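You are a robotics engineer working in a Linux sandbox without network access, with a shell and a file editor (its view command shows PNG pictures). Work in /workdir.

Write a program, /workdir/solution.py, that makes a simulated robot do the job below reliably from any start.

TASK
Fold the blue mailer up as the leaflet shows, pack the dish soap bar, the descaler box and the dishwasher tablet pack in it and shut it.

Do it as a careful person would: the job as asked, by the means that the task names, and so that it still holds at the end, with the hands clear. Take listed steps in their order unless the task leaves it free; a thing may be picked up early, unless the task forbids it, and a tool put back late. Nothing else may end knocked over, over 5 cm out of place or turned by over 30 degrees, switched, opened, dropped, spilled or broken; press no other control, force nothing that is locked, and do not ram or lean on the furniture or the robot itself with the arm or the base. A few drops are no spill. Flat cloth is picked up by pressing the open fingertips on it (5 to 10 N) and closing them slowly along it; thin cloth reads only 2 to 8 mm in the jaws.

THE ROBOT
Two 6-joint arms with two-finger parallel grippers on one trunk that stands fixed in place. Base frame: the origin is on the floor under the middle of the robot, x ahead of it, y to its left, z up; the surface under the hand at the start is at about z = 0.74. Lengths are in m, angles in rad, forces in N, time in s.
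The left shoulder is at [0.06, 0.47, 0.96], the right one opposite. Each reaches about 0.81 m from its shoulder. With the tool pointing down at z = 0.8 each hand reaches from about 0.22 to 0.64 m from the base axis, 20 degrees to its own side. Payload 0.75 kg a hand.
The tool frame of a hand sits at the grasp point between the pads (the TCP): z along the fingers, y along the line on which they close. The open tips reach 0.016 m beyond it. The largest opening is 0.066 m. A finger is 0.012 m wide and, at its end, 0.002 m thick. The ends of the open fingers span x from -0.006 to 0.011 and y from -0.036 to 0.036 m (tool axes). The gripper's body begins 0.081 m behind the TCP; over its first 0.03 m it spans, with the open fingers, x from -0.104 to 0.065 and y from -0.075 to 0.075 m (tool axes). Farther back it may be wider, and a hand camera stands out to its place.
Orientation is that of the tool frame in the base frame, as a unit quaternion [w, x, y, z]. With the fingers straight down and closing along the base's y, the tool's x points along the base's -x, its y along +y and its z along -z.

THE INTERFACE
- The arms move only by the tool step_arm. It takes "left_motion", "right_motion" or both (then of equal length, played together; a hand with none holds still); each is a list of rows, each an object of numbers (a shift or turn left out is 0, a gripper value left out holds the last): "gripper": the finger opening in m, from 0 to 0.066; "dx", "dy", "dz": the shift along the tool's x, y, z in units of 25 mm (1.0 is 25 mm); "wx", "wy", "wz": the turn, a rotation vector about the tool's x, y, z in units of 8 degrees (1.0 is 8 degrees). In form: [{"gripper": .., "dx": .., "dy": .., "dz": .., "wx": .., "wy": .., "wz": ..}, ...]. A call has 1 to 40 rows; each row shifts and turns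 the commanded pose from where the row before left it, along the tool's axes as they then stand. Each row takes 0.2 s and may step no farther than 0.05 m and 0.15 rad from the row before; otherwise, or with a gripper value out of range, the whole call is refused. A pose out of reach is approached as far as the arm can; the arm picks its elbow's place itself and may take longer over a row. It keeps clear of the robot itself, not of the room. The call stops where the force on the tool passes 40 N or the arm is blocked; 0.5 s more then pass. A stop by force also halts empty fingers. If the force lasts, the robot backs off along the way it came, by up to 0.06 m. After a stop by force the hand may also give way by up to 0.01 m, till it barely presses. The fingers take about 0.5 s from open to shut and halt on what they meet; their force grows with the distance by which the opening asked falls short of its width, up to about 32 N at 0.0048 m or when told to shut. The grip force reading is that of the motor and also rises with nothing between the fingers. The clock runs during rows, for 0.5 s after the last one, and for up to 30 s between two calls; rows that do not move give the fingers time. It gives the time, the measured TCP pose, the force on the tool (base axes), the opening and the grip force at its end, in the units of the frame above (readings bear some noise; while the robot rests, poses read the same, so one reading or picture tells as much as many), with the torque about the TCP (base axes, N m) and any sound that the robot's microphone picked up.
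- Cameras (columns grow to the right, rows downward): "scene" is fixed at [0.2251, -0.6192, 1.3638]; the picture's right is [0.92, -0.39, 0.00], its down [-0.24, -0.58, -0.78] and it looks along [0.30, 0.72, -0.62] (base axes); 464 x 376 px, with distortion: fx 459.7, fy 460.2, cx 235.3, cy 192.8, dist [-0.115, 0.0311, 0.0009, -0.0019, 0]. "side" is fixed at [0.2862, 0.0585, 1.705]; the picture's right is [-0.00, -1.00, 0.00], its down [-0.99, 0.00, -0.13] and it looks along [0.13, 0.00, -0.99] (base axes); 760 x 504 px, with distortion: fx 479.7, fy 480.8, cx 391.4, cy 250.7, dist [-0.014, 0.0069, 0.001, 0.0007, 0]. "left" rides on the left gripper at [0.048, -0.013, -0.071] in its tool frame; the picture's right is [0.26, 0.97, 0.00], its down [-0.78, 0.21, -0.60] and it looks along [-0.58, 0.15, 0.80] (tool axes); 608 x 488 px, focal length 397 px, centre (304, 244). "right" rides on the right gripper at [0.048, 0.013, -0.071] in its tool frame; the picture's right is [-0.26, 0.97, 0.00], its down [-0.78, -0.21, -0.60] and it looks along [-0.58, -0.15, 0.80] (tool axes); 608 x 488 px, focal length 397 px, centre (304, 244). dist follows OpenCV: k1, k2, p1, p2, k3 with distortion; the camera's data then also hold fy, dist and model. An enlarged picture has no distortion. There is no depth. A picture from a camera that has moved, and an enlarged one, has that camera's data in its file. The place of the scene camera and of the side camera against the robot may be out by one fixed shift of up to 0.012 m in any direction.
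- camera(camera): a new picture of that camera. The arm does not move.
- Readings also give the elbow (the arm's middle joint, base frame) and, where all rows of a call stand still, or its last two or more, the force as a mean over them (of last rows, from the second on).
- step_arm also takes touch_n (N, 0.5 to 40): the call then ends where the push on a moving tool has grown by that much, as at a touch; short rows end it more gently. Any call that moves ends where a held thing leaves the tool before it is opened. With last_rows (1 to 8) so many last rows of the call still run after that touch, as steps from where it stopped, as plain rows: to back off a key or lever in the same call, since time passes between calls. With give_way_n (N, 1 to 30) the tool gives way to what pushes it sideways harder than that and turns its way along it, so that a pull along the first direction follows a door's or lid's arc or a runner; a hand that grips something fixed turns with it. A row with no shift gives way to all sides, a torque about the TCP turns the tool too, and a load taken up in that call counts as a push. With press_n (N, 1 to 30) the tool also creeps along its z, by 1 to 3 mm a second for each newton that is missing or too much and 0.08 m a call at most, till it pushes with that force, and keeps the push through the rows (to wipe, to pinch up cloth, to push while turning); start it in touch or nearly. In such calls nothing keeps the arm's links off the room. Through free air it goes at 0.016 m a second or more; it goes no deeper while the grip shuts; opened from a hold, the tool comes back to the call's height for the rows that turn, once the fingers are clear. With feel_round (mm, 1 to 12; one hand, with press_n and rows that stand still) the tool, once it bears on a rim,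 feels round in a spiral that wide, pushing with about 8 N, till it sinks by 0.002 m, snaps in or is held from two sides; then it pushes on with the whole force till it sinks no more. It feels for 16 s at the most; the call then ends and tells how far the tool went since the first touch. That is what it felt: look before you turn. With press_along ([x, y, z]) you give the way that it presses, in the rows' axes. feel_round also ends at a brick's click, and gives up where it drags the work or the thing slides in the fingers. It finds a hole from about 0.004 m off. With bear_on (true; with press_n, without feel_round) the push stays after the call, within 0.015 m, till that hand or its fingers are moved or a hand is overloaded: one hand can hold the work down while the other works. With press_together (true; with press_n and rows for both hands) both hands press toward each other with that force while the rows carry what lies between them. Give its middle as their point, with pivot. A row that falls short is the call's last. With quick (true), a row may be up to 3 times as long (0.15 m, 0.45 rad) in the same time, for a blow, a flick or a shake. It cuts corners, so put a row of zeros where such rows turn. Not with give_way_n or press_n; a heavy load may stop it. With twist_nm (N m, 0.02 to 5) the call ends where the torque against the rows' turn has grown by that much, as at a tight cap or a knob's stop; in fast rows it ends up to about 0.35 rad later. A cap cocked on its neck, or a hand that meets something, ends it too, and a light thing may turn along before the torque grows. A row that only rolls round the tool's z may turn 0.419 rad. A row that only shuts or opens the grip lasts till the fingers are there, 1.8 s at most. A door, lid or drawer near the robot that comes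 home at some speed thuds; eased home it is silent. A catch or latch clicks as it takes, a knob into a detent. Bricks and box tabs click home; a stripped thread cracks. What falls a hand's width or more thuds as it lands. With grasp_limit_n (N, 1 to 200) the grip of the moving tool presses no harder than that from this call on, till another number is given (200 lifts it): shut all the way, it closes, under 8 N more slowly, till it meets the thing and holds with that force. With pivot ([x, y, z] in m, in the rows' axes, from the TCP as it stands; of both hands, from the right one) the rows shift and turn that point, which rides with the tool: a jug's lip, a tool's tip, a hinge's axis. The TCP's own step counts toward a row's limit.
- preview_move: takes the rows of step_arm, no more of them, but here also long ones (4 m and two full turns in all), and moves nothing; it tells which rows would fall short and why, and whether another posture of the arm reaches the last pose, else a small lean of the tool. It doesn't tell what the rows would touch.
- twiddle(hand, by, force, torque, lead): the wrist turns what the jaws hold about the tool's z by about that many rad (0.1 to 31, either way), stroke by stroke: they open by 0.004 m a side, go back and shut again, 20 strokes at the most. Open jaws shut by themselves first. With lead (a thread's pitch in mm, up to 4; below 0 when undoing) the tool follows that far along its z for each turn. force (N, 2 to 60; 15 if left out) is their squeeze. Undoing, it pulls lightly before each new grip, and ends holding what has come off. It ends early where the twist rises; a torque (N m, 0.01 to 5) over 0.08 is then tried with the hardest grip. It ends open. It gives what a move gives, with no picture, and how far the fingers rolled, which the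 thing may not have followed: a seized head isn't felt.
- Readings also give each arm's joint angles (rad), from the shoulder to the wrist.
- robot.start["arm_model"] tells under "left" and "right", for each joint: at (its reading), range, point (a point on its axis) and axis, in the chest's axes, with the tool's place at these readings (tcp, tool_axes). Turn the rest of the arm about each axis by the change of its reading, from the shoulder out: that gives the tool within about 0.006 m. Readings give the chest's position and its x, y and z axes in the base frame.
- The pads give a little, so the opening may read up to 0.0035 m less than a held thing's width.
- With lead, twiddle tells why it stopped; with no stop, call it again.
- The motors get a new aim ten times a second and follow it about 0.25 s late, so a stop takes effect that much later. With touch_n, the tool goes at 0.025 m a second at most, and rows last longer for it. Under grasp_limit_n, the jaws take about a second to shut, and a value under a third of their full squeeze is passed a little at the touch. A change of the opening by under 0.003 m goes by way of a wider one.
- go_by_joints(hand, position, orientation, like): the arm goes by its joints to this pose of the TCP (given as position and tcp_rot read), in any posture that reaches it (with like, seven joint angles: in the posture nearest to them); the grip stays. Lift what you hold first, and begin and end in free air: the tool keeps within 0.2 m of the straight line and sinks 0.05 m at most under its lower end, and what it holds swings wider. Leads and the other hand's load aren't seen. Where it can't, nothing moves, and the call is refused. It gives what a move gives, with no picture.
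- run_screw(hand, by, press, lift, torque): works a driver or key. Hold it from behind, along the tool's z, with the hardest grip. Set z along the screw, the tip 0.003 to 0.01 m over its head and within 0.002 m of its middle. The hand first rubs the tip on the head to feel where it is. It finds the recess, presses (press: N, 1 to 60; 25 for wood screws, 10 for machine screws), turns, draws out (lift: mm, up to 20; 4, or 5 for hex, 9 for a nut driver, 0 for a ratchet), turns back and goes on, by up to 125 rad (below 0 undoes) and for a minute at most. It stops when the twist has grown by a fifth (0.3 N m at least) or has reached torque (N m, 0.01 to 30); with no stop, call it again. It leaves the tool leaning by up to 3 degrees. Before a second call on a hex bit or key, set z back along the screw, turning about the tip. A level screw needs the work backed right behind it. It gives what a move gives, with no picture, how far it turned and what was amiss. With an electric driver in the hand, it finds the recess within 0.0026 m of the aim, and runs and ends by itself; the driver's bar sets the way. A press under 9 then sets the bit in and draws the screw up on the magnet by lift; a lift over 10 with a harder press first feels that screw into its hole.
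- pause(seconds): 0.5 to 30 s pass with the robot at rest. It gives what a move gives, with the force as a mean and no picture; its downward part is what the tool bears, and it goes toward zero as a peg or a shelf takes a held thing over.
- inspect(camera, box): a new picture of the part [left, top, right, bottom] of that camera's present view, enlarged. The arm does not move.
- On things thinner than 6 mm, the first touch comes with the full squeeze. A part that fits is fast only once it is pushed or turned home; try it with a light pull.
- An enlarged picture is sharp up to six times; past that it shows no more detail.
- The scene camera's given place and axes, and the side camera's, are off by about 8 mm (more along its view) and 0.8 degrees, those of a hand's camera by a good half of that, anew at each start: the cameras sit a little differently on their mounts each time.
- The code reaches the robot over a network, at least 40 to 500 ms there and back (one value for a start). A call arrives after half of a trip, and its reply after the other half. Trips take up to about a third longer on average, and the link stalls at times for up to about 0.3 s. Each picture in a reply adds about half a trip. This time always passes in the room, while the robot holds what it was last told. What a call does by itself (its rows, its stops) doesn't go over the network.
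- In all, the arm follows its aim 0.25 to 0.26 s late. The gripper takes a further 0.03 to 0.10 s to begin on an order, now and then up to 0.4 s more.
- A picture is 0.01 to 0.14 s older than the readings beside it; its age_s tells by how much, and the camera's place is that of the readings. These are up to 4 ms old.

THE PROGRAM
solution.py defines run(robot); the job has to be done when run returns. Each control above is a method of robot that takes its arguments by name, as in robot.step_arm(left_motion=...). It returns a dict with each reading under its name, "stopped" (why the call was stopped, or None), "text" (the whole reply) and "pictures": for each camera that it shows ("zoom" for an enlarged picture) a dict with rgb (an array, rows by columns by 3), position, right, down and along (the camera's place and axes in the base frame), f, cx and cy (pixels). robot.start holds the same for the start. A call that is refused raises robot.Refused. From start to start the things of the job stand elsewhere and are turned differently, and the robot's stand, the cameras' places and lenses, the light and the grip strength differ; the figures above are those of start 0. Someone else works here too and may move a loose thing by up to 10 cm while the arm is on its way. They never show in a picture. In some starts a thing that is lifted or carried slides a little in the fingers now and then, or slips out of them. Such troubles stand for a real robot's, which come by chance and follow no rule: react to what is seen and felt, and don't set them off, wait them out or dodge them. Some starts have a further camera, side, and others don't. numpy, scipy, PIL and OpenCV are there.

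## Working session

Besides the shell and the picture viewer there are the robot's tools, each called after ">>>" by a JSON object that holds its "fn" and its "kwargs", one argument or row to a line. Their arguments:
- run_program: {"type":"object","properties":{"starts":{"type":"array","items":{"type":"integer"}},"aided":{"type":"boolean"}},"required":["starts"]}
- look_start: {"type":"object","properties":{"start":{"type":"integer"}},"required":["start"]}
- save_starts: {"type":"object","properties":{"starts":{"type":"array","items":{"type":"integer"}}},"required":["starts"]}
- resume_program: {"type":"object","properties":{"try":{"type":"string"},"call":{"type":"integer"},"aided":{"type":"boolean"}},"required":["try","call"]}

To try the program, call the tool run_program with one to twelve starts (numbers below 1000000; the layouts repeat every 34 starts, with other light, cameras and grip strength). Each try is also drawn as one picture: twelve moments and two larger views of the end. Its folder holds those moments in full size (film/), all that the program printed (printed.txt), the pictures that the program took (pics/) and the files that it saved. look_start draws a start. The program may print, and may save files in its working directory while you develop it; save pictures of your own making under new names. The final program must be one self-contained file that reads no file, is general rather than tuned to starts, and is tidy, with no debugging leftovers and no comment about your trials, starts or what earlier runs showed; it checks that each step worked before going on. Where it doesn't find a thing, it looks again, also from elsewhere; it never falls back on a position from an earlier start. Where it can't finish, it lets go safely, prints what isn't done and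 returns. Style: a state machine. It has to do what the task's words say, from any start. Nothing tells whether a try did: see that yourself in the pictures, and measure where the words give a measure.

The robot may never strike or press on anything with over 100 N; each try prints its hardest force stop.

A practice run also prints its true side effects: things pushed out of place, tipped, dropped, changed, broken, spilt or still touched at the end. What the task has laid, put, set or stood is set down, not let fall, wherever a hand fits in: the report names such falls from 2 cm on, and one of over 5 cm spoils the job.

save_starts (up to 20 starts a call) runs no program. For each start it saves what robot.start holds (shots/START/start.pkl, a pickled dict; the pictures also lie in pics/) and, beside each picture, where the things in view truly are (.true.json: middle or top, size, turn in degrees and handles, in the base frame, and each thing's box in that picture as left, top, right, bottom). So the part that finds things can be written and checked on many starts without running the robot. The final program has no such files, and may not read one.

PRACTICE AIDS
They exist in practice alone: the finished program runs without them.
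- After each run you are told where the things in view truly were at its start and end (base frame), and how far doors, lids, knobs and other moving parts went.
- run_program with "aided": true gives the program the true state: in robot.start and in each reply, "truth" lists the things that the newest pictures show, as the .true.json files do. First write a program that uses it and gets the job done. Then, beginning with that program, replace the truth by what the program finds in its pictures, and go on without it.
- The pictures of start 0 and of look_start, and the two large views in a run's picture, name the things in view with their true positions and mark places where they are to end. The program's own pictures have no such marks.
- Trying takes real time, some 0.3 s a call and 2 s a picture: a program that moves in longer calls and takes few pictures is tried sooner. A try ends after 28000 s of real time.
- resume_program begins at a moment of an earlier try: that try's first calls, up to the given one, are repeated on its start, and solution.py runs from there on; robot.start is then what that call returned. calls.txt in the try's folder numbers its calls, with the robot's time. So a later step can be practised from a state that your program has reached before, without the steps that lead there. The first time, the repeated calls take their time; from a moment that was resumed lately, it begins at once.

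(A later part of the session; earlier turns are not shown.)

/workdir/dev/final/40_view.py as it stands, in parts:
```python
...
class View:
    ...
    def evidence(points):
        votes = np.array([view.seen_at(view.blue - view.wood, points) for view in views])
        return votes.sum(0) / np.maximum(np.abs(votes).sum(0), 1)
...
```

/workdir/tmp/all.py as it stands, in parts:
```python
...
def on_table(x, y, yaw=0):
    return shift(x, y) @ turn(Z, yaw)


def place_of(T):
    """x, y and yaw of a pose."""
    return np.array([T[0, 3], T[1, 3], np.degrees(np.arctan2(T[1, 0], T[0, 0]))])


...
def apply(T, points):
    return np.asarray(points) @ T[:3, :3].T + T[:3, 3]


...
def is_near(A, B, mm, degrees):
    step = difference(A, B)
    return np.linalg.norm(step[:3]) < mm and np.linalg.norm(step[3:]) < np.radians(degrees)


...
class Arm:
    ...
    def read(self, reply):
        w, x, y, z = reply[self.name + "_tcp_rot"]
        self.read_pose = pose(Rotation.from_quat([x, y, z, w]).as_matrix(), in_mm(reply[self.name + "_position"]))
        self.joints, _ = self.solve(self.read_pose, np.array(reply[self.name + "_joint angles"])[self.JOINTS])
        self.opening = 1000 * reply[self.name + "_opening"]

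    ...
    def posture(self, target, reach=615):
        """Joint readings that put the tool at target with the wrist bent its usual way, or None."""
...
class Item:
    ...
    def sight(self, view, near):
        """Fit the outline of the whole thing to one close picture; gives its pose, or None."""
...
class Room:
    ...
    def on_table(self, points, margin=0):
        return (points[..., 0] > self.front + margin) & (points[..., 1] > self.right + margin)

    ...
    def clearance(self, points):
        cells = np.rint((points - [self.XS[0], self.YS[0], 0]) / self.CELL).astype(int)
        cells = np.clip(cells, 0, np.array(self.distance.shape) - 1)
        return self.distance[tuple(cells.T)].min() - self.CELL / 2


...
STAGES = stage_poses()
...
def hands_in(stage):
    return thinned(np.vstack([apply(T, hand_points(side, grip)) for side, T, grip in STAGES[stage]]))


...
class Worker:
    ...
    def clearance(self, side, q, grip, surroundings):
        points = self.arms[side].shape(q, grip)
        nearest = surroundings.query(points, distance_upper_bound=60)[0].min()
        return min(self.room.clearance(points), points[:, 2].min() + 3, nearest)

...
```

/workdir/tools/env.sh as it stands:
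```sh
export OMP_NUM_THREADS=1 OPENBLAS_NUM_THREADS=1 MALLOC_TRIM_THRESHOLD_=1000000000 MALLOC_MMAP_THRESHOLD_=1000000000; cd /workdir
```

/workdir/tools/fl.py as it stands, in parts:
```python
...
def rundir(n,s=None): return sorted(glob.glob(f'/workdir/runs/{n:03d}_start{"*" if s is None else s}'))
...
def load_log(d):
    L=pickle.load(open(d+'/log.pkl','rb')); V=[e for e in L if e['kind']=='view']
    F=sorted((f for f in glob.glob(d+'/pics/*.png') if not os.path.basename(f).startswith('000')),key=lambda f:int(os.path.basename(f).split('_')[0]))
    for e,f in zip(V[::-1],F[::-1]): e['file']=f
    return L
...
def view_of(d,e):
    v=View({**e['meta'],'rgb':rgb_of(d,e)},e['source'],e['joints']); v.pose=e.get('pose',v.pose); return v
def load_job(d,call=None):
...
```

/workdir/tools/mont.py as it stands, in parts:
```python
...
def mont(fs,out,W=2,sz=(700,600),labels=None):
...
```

View /workdir/tmp/a.png

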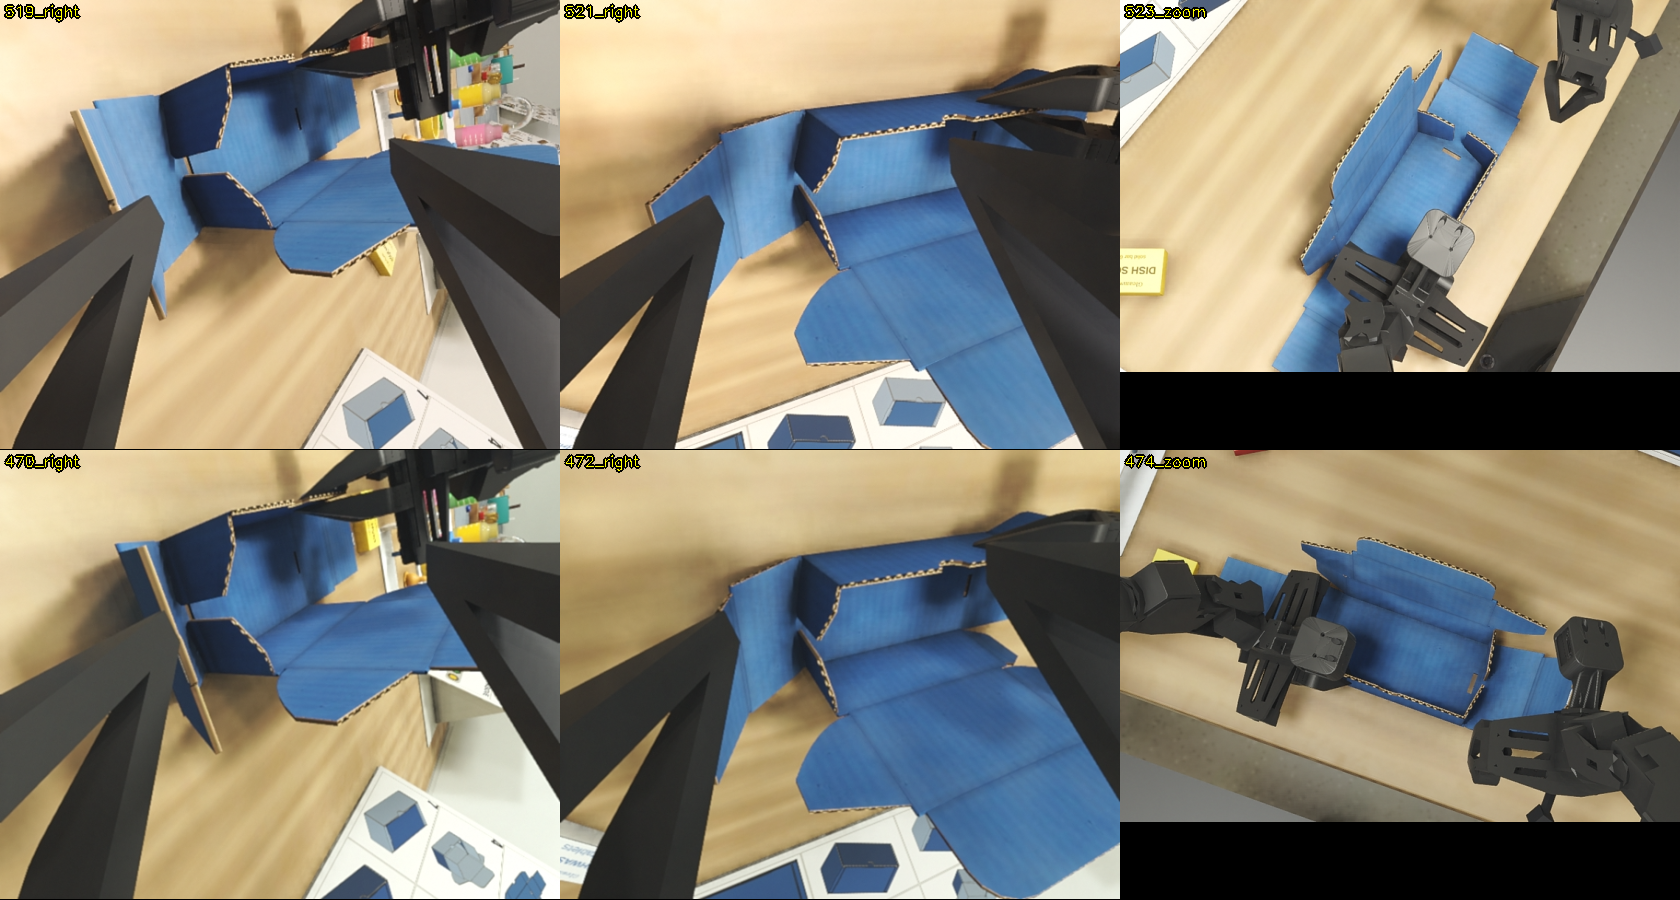

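View /workdir/runs/072_start145/film.png

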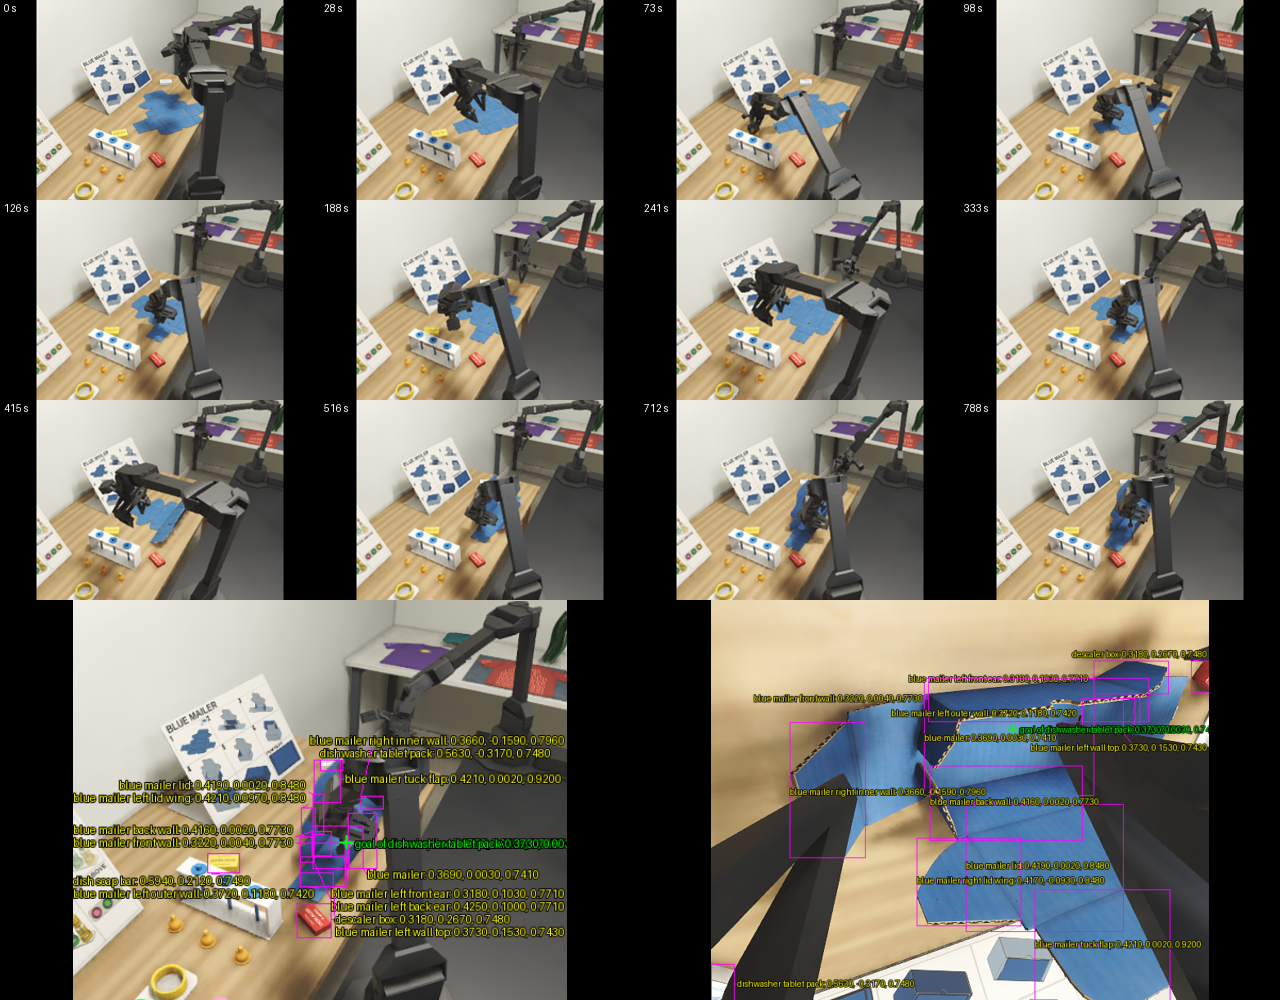

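```bash
cd /workdir; . tools/env.sh; grep -v "^$" runs/072_start148/printed.txt | cut -c1-200 | head -14; awk -F'[: ]+' '$1>=704 && $1<=770' runs/072_start148/moves.txt | cut -c1-230 | head -c 5500; python3 - <<'E' | head -c 3000
exec(open('/workdir/tools/fl.py').read())
d=rundir(72,148)[0]; J=load_job(d,704)
print(place_of(J.mailer.frame),[ (i.name,place_of(i.frame)) for i in J.items],{k:place_of(v).round(0) for k,v in J.places.items()})
f,p=J.mailer.frame,J.places['closing']
print([J.room.clearance(apply(T,hands_in('closing'))) for T in (f,p)],is_near(f,p,12,4),[J.arms[s].posture(f@T) is not None for s,T,_ in STAGES['closing']])
E
```

```text
pack the tablet pack: the mailer does not look as it should
FAILED pack the tablet pack 637
fold the left wing: stopped in row 2 (right hand): the force on the tool passed its limit at 46 N
FAILED fold the left wing 740
fold the left wing: go_by_joints was refused: it found no way there; nothing moved
while letting go: the left arm cannot reach [324. -42. 252.]
FAILED fold the left wing 767
fold the left wing: go_by_joints was refused: it found no way there; nothing moved
while letting go: the left arm cannot reach [328. -39. 253.]
FAILED fold the left wing 794
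while letting go: the left arm cannot reach [328. -39. 253.]
Not done: fold the left wing, fold the right wing, fold the tuck flap, shut the lid
calls 804 time 1203.7
705 1107s hold_tuck:2077 | L -25 -2 120 e -1 -1 0 r0.3 F 2 -6 -1 g53 | R -21 -162 140 e -0 -1 -1 r0.8 F 0 -0 1 g66 | 
707 1110s hold_tuck:2077 | L -25 -1 121 e -2 -1 1 r0.3 F 3 -6 -0 g53 | R -100 -132 177 e -1 -0 0 r0.2 F 3 1 -0 g66 | 
712 1113s hold:1692 | L -25 -1 121 e -2 -1 1 r0.3 F 3 -5 -0 g53 | R -20 -162 141 e 1 -1 -1 r0.5 F -3 -0 0 g66 | 
714 1115s hold:1692 | L -25 -1 121 e -1 -1 2 r0.3 F 2 -4 -0 g53 | R -99 -131 178 e -0 1 1 r0.5 F 3 1 -1 g66 | 
719 1120s hold:1693 | L -25 -1 122 e -2 -1 2 r0.3 F 2 -4 -0 g53 | R -50 -65 105 e 1 -0 -2 r0.6 F -2 -2 -0 g50 | 
724 1123s hold:1693 | L -10 19 105 e 13 20 -15 r4.1 F 0 10 -16 g53 | R -26 -35 68 e 23 -2 21 r3.7 F -1 -13 20 g50 | 
725 1124s hold:1693 | L -13 20 100 e 10 20 -20 r4.6 F -2 9 -20 g53 | R -30 -36 62 e 18 -3 15 r3.6 F 4 -10 23 g50 | 
726 1125s hold:1693 | L -14 21 99 e 9 21 -20 r4.7 F -2 12 -13 g53 | R -31 -36 60 e 17 -3 14 r3.3 F 3 -14 23 g2 | 
727 1126s hold:1693 | L -15 21 99 e 9 21 -21 r4.8 F -4 13 -17 g53 | R -33 -36 60 e 15 -3 13 r2.4 F 4 -7 36 g2 | 
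728 1127s hold:1696 | L -15 23 98 e -16 -150 -42 r174.6 F -3 7 -2 g66 | R -38 -36 57 e 10 -3 11 r1.8 F 1 -3 9 g2 | stopped in row 2 (right hand): the force on the tool passed its limit at 46 N (the readings are from after the stop
729 1128s recover:1537 | L -14 22 98 e 1 -1 0 r0.4 F -1 5 -2 g66 | R -37 -36 59 e 1 -0 1 r0.7 F 0 -2 0 g2 | 
730 1130s recover:1537 | L -17 37 132 e 6 17 -35 r5.6 F -3 15 -29 g66 | R -29 -24 86 e 9 12 28 r3.7 F -4 -2 23 g2 | 
731 1131s recover:1537 | L -17 37 133 e 7 17 -33 r5.5 F -2 14 -26 g66 | R -29 -23 87 e 9 13 30 r4.0 F -4 -3 24 g66 | 
732 1133s recover:1537 | L -24 18 163 e -0 -2 -4 r0.5 F -0 1 -2 g66 | R -39 -59 118 e 2 1 -0 r0.8 F 2 2 -2 g66 | 
733 1136s recover:1543 | L -24 18 165 e -1 -3 -2 r0.3 F 1 -2 -2 g66 | R -20 -163 139 e 1 -2 -3 r0.3 F -2 -1 0 g66 | 
734 1137s recover:1543 | L -24 18 165 e -1 -3 -1 r0.3 F 1 -3 -1 g66 | R -19 -163 139 e 2 -2 -2 r0.5 F -2 0 1 g66 | 
736 1140s recover:1543 | L -24 17 166 e -1 -3 -1 r0.4 F 1 -2 -1 g66 | R -99 -131 179 e -0 0 2 r0.5 F 3 1 -0 g66 | 
741 1143s hold_tuck:2077 | L -47 4 167 e -1 -4 1 r0.3 F 2 -5 0 g66 | R -23 -161 140 e -2 -0 -1 r0.8 F -3 -1 1 g66 | 
743 1146s hold_tuck:2077 | L -48 4 168 e -1 -4 2 r0.5 F 2 -5 -1 g66 | R -100 -131 177 e -1 0 1 r0.4 F 2 2 -1 g66 | 
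748 1149s hold:1692 | L -48 4 169 e -1 -5 2 r0.6 F 2 -5 -0 g66 | R -22 -162 140 e -1 -1 -2 r0.6 F -3 -0 1 g66 | 
750 1151s hold:1692 | L -47 4 169 e -1 -4 3 r0.6 F 2 -4 -1 g66 | R -99 -131 177 e -0 1 0 r0.5 F 3 2 -1 g66 | 
755 1156s hold:1693 | L -58 2 168 e -11 -6 1 r1.6 F -3 1 -7 g66 | R -38 -67 117 e 13 -2 10 r3.2 F 3 -4 8 g50 | 
757 1158s recover:1537 | L -58 3 167 e -0 0 -0 r0.2 F -2 1 -6 g66 | R -37 -67 116 e 1 0 -0 r0.5 F 2 -4 8 g50 | 
758 1159s recover:1537 | L -58 3 167 e -0 0 -1 r0.2 F -3 2 -6 g66 | R -37 -67 116 e 1 -0 -1 r0.6 F 2 -3 8 g66 | 
759 1160s recover:1537 | L -50 4 169 e 8 2 2 r0.8 F -0 0 -2 g66 | R -52 -83 166 e -12 8 -12 r3.5 F -1 -0 -3 g66 | 
760 1164s recover:1543 | L -50 4 171 e 8 1 3 r1.1 F 0 -0 -1 g66 | R -29 -154 130 e -8 7 -11 r4.0 F -3 -2 0 g66 | 
761 1165s recover:1543 | L -50 4 171 e 8 1 3 r1.1 F -0 -1 -0 g66 | R -18 -161 135 e 3 -0 -6 r0.5 F 3 0 -2 g66 | 
763 1167s recover:1543 | L -50 4 171 e 8 1 4 r1.0 F 0 -0 -2 g66 | R -100 -133 179 e -1 -1 2 r0.7 F 3 2 -0 g66 | 
768 1171s hold_tuck:2077 | L -49 3 172 e 9 1 4 r1.2 F 0 -1 -1 g66 | R -22 -162 141 e -1 -1 -0 r0.7 F -3 -1 1 g66 | 
770 1173s hold_tuck:2077 | L -49 3 172 e 9 1 4 r1.3 F 1 -1 -0 g66 | R -100 -132 177 e -1 -0 -0 r0.4 F 3 0 -1 g66 | 
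[374.2 -48.7   4.2] [('descaler box', array([378. , -23.3,   2.4])), ('dishwasher tablet pack', array([380.3, -70. ,   2.4])), ('dish soap bar', array([376.2, -48.5,   4.2]))] {'left': array([375., -80.,   0.]), 'closing': array([375., -50.,   0.]), 'stand back': array([335., -50.,   0.]), 'lift front': array([355., -30.,   0.]), 'lift back': array([355., -30.,   0.]), 'stand front': array([375., -80.,   0.]), 'right': array([375.,  10.,   0.])}
[np.float64(18.5), np.float64(18.5)] False [True, True, True, True, True, True, True, True, True, True, True, True, True, True, True, True, True, True, True, True, True]
```

```bash
cd /workdir; . tools/env.sh; cat dev/final/55_items.py; grep -v "^$" runs/072_start163/printed.txt | cut -c1-200 | head -8; awk -F'[: ]+' '$1>=566 && $1<=626' runs/072_start163/moves.txt | cut -c1-200 | head -c 4500; python3 - <<'E' | head -c 3000
exec(open('/workdir/tools/fl.py').read())
d=rundir(72,163)[0]
for c in (30,558,626):
  J=load_job(d,c)
  print(place_of(J.mailer.frame),[ (i.name,place_of(i.frame)) for i in J.items])
print({k:place_of(v).round(0) for k,v in J.places.items()},J.room.rack)
L=load_log(d)
fs=[e['file'] for e in L if e['kind']=='view' and 567<=e['call']<=626]; print([ (e['call'],e['source']) for e in L if e['kind']=='view' and 567<=e['call']<=626])
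mont(fs[:8],'/workdir/tmp/a.png',4,(400,320))
E
```

```text
# ---------------------------------------------------------------- the things to pack

class Item:
    """A thing to pack: its size and colour, its place in the mailer, and where it was last seen."""

    def __init__(self, name, size, colour, berth):
        self.name, self.size, self.colour, self.berth = name, np.array(size, float), colour, np.array(berth, float)
        self.frame, self.packed = None, False
        self.origin = self.lean = self.in_hand = None

    def corners(self):
        return grid([-0.5, 0.5], [-0.5, 0.5], [0, 1]).reshape(-1, 3) * self.size

    def points(self, frame=None):
        length, width, height = self.size
        return apply(self.frame if frame is None else frame,
                     block((-length / 2, length / 2), (-width / 2, width / 2), (0, height), 8))

    def lies_in(self, area):
        return area.query(self.points()[:, :2])[0].min() < 12

    def evidence(self, view):
        """+1 for a pixel of its colour, +0.2 for one that may be glare on it, -1 for a pixel of something else."""
        colours = {"yellow": (view.tint > 0.06) & (view.blueness < 0.25) & (view.light > 0.5),
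                   "red": (view.tint < -0.09) & (view.light > 0.25),
                   "white": (np.abs(view.blueness / view.neutral - 1.1) < 0.55) & (view.light > 0.5)}
        own, glare = colours.pop(self.colour), colours.pop("white", False) & (view.light > 1.05)
        other = np.any([(view.blueness < 0.5 * view.neutral) & (view.light > 0.25), view.blue, *colours.values()], axis=0)
        return np.float32(np.select([own, glare, other], [1, 0.2, -1]))

    def shows_in(self, view):
        """Whether a picture shows the thing where it is thought to be."""
        top = self.points()
        pixels, _ = view.project(top[top[:, 2] > top[:, 2].max() - 1])
        return sample(self.evidence(view), pixels[view.contains(pixels)]).sum() > 0

    def search(self, views, room, centre, span):
        """Find the top face in several pictures at once; gives its pose, or None."""
        def evidence(points):
            votes = np.array([view.seen_at(self.evidence(view), points) for view in views])
            weights = (votes != 0) + 1.5 * (votes > 0.9)
            return (weights * votes).sum(0) / np.maximum(weights.sum(0), 1) * room.on_table(points)

        shapes = turned([self.corners()[[0, 2, 6, 4], :2]], range(0, 180, 6))
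        frame, inside, around = best_match(evidence, centre, span, self.size[2], shapes, 3, 21)
        self.scores = inside, around  # DEV
        return frame if inside > 0.3 and around > 0.3 else None

    def sight(self, view, near):
        """Fit the outline of the whole thing to one close picture; gives its pose, or None."""
        image, height = self.evidence(view), self.size[2]
        x, y, yaw = place_of(near)
        for span, yaws, cell in ((24, range(-30, 31, 5), 2), (4, np.arange(-4, 4.1, 1), 0.5)):
            shapes = {}
            for angle in yaw + np.array(yaws):
                rays = apply(on_table(x, y, angle), self.corners()) - view.eye
                level = view.eye + rays * ((height - view.eye[2]) / rays[:, 2:])
                shapes[angle] = [cv2.convexHull(np.float32(level[:, :2] - [x, y]))[:, 0]]
            frame, inside, around = best_match(lambda points: view.seen_at(image, points), (x, y), (span, span), height,
                                               shapes, cell, 10)
            x, y, yaw = place_of(frame)
        self.scores = inside, around  # DEV
        return frame if inside > 0.45 and around > 0.55 else None


def things_to_pack():
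    return [Item("descaler box", (68, 40, 17), "red", (2, 24, CARD)),
            Item("dishwasher tablet pack", (74, 42, 17), "white", (2, -23, CARD)),
            Item("dish soap bar", (72, 46, 18), "yellow", (2, 0, CARD + 17))]


FAILED lay the blank straight 57
pack the descaler box: no hand got over the descaler box
FAILED pack the descaler box 626
pack the descaler box: no hand got over the descaler box
FAILED pack the descaler box 666
pack the descaler box: no hand got over the descaler box
FAILED pack the descaler box 706
while letting go: the left arm cannot reach [611. 226. 239.]
570 828s get_over:1979 | L -3 340 257 e 2 -2 3 r0.6 F 0 -1 -1 g66 | R -20 -311 259 e 2 1 4 r0.7 F 0 0 -1 g66 | 
571 833s draw_in:1967 | L 227 186 86 e 0 2 -2 r0.3 F -5 2 0 g66 | R -20 -311 259 e 2 1 5 r0.7 F 1 1 -0 g66 | 
575 835s draw_in:1970 | L 231 184 24 e -2 0 -2 r0.4 F -6 3 1 g24 | R -20 -311 260 e 3 1 5 r0.7 F 0 1 -0 g66 | 
576 836s draw_in:1971 | L 233 184 20 e 0 -0 2 r0.2 F -3 1 8 g24 | R -20 -311 260 e 3 1 6 r0.7 F 1 1 -0 g66 | 
577 837s draw_in:1972 | L 230 215 19 e -4 -8 1 r1.0 F 4 -4 4 g24 | R -19 -311 260 e 3 1 6 r0.7 F 0 -0 0 g66 | 
578 838s draw_in:1973 | L 231 218 20 e -3 -6 2 r0.8 F 5 -2 -1 g24 | R -19 -311 260 e 3 1 6 r0.8 F 0 0 -2 g66 | 
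579 839s draw_in:1973 | L 225 229 83 e -3 -1 -4 r0.7 F 4 -2 -1 g24 | R -19 -311 260 e 3 1 6 r0.8 F 0 0 -0 g66 | 
580 844s get_over:1979 | L -5 341 255 e -0 -1 1 r0.1 F 3 -1 0 g66 | R -19 -311 261 e 3 1 7 r0.8 F 1 0 -1 g66 | 
581 848s get_over:1982 | L 236 290 78 e 1 -1 -0 r0.5 F -3 0 0 g66 | R -19 -311 261 e 3 1 7 r0.9 F 1 1 0 g66 | 
583 850s pick_up:1994 | L 230 230 30 e -1 -1 0 r0.2 F -6 1 2 g66 | R -19 -311 261 e 3 0 7 r0.9 F 1 0 0 g66 | 
584 850s pick_up:1995 | L 231 230 31 e 0 -1 0 r0.1 F -4 0 1 g66 | R -19 -311 261 e 3 0 7 r0.9 F 1 0 -1 g66 | 
585 852s pick_up:1996 | L 231 220 4 e 1 1 -1 r0.1 F -6 2 1 g66 | R -19 -311 261 e 3 0 7 r0.9 F 1 1 -1 g66 | 
586 853s pick_up:1997 | L 232 219 5 e 2 0 -0 r0.3 F -3 1 2 g39 | R -19 -311 261 e 3 0 7 r0.9 F 0 -0 0 g66 | 
588 854s pick_up:2003 | L 232 220 41 e 2 1 1 r0.4 F 4 -1 -2 g39 | R -19 -312 261 e 3 0 7 r0.9 F 0 0 -0 g66 | 
589 860s bring_over:2008 | L 226 219 52 e 0 0 2 r0.2 F 4 -1 -1 g39 | R -19 -312 261 e 3 -0 7 r0.9 F 1 1 0 g66 | 
591 860s set_down:2016 | L 224 221 27 e -1 2 -3 r0.4 F 1 -0 -0 g39 | R -19 -312 261 e 3 -0 7 r0.9 F 0 0 0 g66 | 
592 861s set_down:2017 | L 226 219 29 e 0 0 -1 r0.1 F 0 -0 -2 g39 | R -19 -312 262 e 3 -0 7 r0.9 F 1 1 -0 g66 | 
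593 862s set_down:2018 | L 228 217 10 e 2 -2 2 r0.9 F -1 1 1 g39 | R -19 -312 262 e 3 -0 7 r0.9 F 0 0 -0 g66 | 
594 864s set_down:2019 | L 227 218 8 e 2 -1 0 r0.5 F -4 2 1 g47 | R -19 -312 262 e 3 -0 7 r0.9 F 1 -1 -0 g66 | 
595 865s set_down:2021 | L 226 219 28 e 1 -0 -2 r0.3 F 3 -1 -1 g47 | R -19 -312 262 e 3 -0 7 r0.9 F -1 0 0 g66 | 
596 868s put_aside:2041 | L -5 341 256 e 0 -1 1 r0.4 F 3 -1 1 g66 | R -19 -312 262 e 3 -0 7 r0.9 F -0 0 0 g66 | 
597 874s get_over:1982 | L 230 223 103 e 1 2 -2 r0.3 F -6 4 -0 g66 | R -19 -312 262 e 3 -0 8 r0.9 F 1 -0 -0 g66 | 
601 879s get_over:1979 | L -3 341 255 e 2 -1 0 r0.4 F 3 -2 1 g66 | R -19 -312 262 e 3 -0 8 r1.0 F -0 0 -1 g66 | 
602 882s get_over:1982 | L 219 285 78 e -2 -2 -0 r0.3 F -3 1 1 g66 | R -19 -312 262 e 3 -0 8 r1.0 F 1 0 -0 g66 | 
606 886s get_over:1979 | L -4 344 255 e 1 2 1 r0.2 F 2 0 1 g66 | R -19 -312 262 e 3 -0 8 r1.0 F 1 -0 0 g66 | 
607 892s get_over:1982 | L 231 220 104 e -1 -0 -1 r0.4 F -6 4 0 g66 | R -19 -312 262 e 3 -0 8 r1.0 F -0 -0 1 g66 | 
611 898s get_over:1979 | L -5 342 256 e 0 -0 1 r0.5 F 3 -2 0 g66 | R -19 -312 262 e 3 -1 8 r1.0 F 0 1 -0 g66 | 
612 902s get_over:1982 | L 245 216 103 e -0 1 -1 r0.3 F -7 3 -0 g66 | R -19 -312 262 e 3 -1 8 r1.0 F 1 -0 1 g66 | 
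616 904s recover:1537 | L 246 215 104 e 0 0 -1 r0.3 F -6 3 -0 g66 | R -19 -312 262 e 3 -1 8 r1.0 F 0 0 0 g66 | 
617 905s recover:1537 | L 240 221 171 e -2 -1 -2 r0.6 F 0 -0 -1 g66 | R -19 -312 262 e 3 -1 8 r1.0 F 0 -0 1 g66 | 
618 906s recover:1537 | L 239 222 171 e -2 -1 -2 r0.6 F 1 -0 -1 g66 | R -19 -312 262 e 4 -1 8 r1.0 F 0 -0 0 g66 | 
619 907s recover:1537 | L 240 222 172 e -2 -1 -1 r0.5 F 2 -0 -2 g66 | R -21 -318 325 e 1 1 2 r0.5 F 1 -0 -2 g66 | 
620 910s recover:1543 | L 240 222 173 e -1 -1 -0 r0.3 F 1 -1 -1 g66 | R -12 -170 143 e -0 -0 -1 r0.7 F -0 -1 0 g66 | 
622 913s recover:1543 | L 241 222 174 e -1 -1 1 r0.4 F 1 -1 -2 g66 | R -83 -123 162 e -1 -1 0 r0.8 F 2 1 -1 g66 | 
[402.3 -58.8 -20.6] [('descaler box', array([602., 175.,  90.])), ('dishwasher tablet pack', array([ 614., -263.,   42.])), ('dish soap bar', array([389., 298.,  30.]))]
[380.  -15.2   1.6] [('descaler box', array([602., 175.,  90.])), ('dishwasher tablet pack', array([ 614., -263.,   42.])), ('dish soap bar', array([389., 298.,  30.]))]
[380.2 -14.1   1.5] [('descaler box', array([609., 207.,  18.])), ('dishwasher tablet pack', array([ 614., -263.,   42.])), ('dish soap bar', array([389., 298.,  30.]))]
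{'left': array([385., -10.,   0.]), 'closing': array([385., -10.,   0.]), 'stand back': array([385., -50.,   0.]), 'lift front': array([385., -50.,   0.]), 'lift back': array([385.,   0.,   0.]), 'stand front': array([385., -50.,   0.]), 'right': array([385.,  10.,   0.])} 350.0
[(567, 'right'), (568, 'scene'), (569, 'side'), (572, 'left'), (573, 'scene'), (574, 'side'), (582, 'left'), (587, 'left'), (590, 'left'), (598, 'left'), (599, 'scene'), (600, 'side'), (603, 'left'), (604, 'scene'), (605, 'side'), (608, 'left'), (609, 'scene'), (610, 'side'), (613, 'left'), (614, 'scene'), (615, 'side'), (621, 'right'), (623, 'right'), (624, 'left'), (625, 'scene'), (626, 'side')]
```

View /workdir/tmp/a.png

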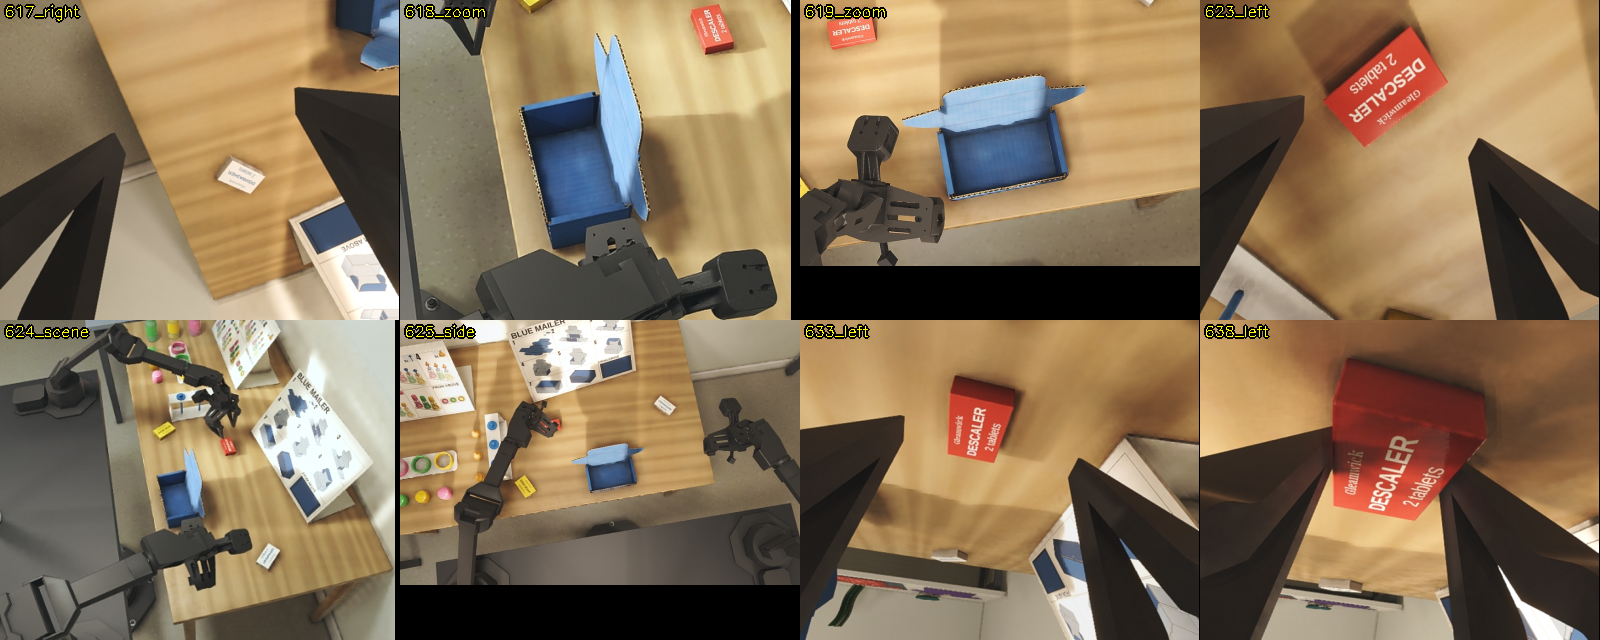

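```bash
cd /workdir; . tools/env.sh; sed -n 1,75p dev/final/40_view.py; python3 - <<'E' | head -c 3000
exec(open('/workdir/tools/fl.py').read())
d=rundir(72,163)[0]; J=load_job(d,626); it=J.items[0]
L=load_log(d); fs=[]
for e in L:
    if e['kind']=='view' and e['call'] in (572,598,603,608):
        v=view_of(d,e); ev=it.evidence(v); f=f'/workdir/tmp/e{e["call"]}.png'
        t=[t for t in e['truth'] if t['name']==it.name][0]; near=on_table(t['centre'][0]*1000,t['centre'][1]*1000,t['yaw'])
        print(e['call'],place_of(near),it.sight(v,near) is not None,it.scores,np.percentile(v.tint[ev>0.9],[10,50,90]))
        cv2.imwrite(f,np.uint8(127+127*ev)); fs+=[e['file'],f]
mont(fs,'/workdir/tmp/a.png',4,(400,320))
E
```

```text
# ---------------------------------------------------------------- pictures

def camera_pose(picture):
    axes = Rotation.from_matrix(np.stack([picture["right"], picture["down"], picture["along"]], 1)).as_matrix()
    return pose(axes, in_mm(picture["position"]))


def sample(image, pixels):
    shape = pixels.shape[:-1] + image.shape[2:]
    if pixels.size == 0:
        return np.zeros(shape)
    flat = np.float32(pixels).reshape(len(pixels), -1, 2)
    return cv2.remap(image, flat[..., 0], flat[..., 1], cv2.INTER_LINEAR, borderValue=0).reshape(shape)


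class View:
    """A picture with its camera, and its pixels sorted by colour against that of the table's wood."""

    def __init__(self, picture, source, joints=None):
        self.source, self.joints = source, joints
        self.pose = self.given_pose = camera_pose(picture)
        self.focal, self.centre = picture["f"], np.array([picture["cx"], picture["cy"]]) - 0.5
        rgb = picture["rgb"]
        if picture.get("dist") is not None:
            def matrix(fy):
                return np.array([[self.focal, 0, self.centre[0]], [0, fy, self.centre[1]], [0, 0, 1]])
            rgb = cv2.undistort(rgb, matrix(picture.get("fy", self.focal)), np.array(picture["dist"], float), None,
                                matrix(self.focal))
        self.size = np.array(rgb.shape[1::-1])
        red, green, blue = cv2.split(cv2.GaussianBlur(np.float32(rgb), (0, 0), 0.7) + 8)
        self.contrast = blue - red
        self.colour = np.log(cv2.GaussianBlur(cv2.merge([red + 12, blue]), (0, 0), 0.8))
        blueness, greenness, light = np.log(blue / red), np.log(green / red), (red + green + blue) / 3
        warm = (blueness < -0.12) & (greenness > -0.4) & (red > 70)
        middle, _ = self.project(grid(np.arange(300, 540, 3), np.arange(-310, 230, 3), [0]).reshape(-1, 3))
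        u, v = np.int32(middle[self.contains(middle)]).T
        if warm[v, u].sum() > 100:
            wood = v[warm[v, u]], u[warm[v, u]]
        else:
            wood = blueness <= np.percentile(blueness, 15)
        self.blueness, greenness = blueness - np.median(blueness[wood]), greenness - np.median(greenness[wood])
        self.tint = greenness - 0.3 * self.blueness
        self.light = light / np.median(light[wood])
        self.neutral = 0.9 * np.clip(-np.median(blueness[wood]), 0.33, 0.65)
        self.blue = np.float32((self.blueness > self.neutral + 0.28) & (greenness > 0.25))
        self.wood = np.float32((self.blueness < 0.5 * self.neutral) & (np.abs(self.tint) < 0.05) & (self.light > 0.3))
        self.ground = np.float32((self.blueness < 0.25) & (self.light > 0.25)
                                 | (self.blueness < self.neutral + 0.15) & (self.light > 0.85))
        self.dark = (1 - self.blue) * (1 - self.ground)

    @property
    def eye(self):
        return self.pose[:3, 3]

    def project(self, points):
        local = (points - self.eye) @ self.pose[:3, :3]
        depth = np.maximum(local[..., 2], 1.0)
        return local[..., :2] / depth[..., None] * self.focal + self.centre, depth

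    def rays(self, pixels):
        return np.c_[(pixels - self.centre) / self.focal, np.ones(len(pixels))] @ self.pose[:3, :3].T

    def contains(self, pixels, margin=3):
        return ((pixels > margin) & (pixels < self.size - 1 - margin)).all(-1)

    def seen_at(self, image, points):
        return sample(image, self.project(points)[0])


def best_match(evidence, centre, span, height, shapes, cell, ring):
    """The place at which a flat shape ({yaw: outlines}) best fits the evidence.

    The evidence is a function of points: +1 on the thing, -1 beside it. Gives the pose, and how well the thing and a
    ring round it agree.
    """
572 [604. 176.  92.] False (np.float32(0.9215818), np.float32(0.35304952)) [-0.6 -0.2 -0.1]
598 [ 600.  210. -150.] False (np.float32(0.815752), np.float32(0.24348912)) [-0.7 -0.2 -0.1]
603 [ 600.  210. -150.] True (np.float32(0.97468174), np.float32(0.7662351)) [-0.7 -0.1 -0.1]
608 [ 600.  210. -150.] False (np.float32(0.8505883), np.float32(0.27392364)) [-0.7 -0.3 -0.1]
```

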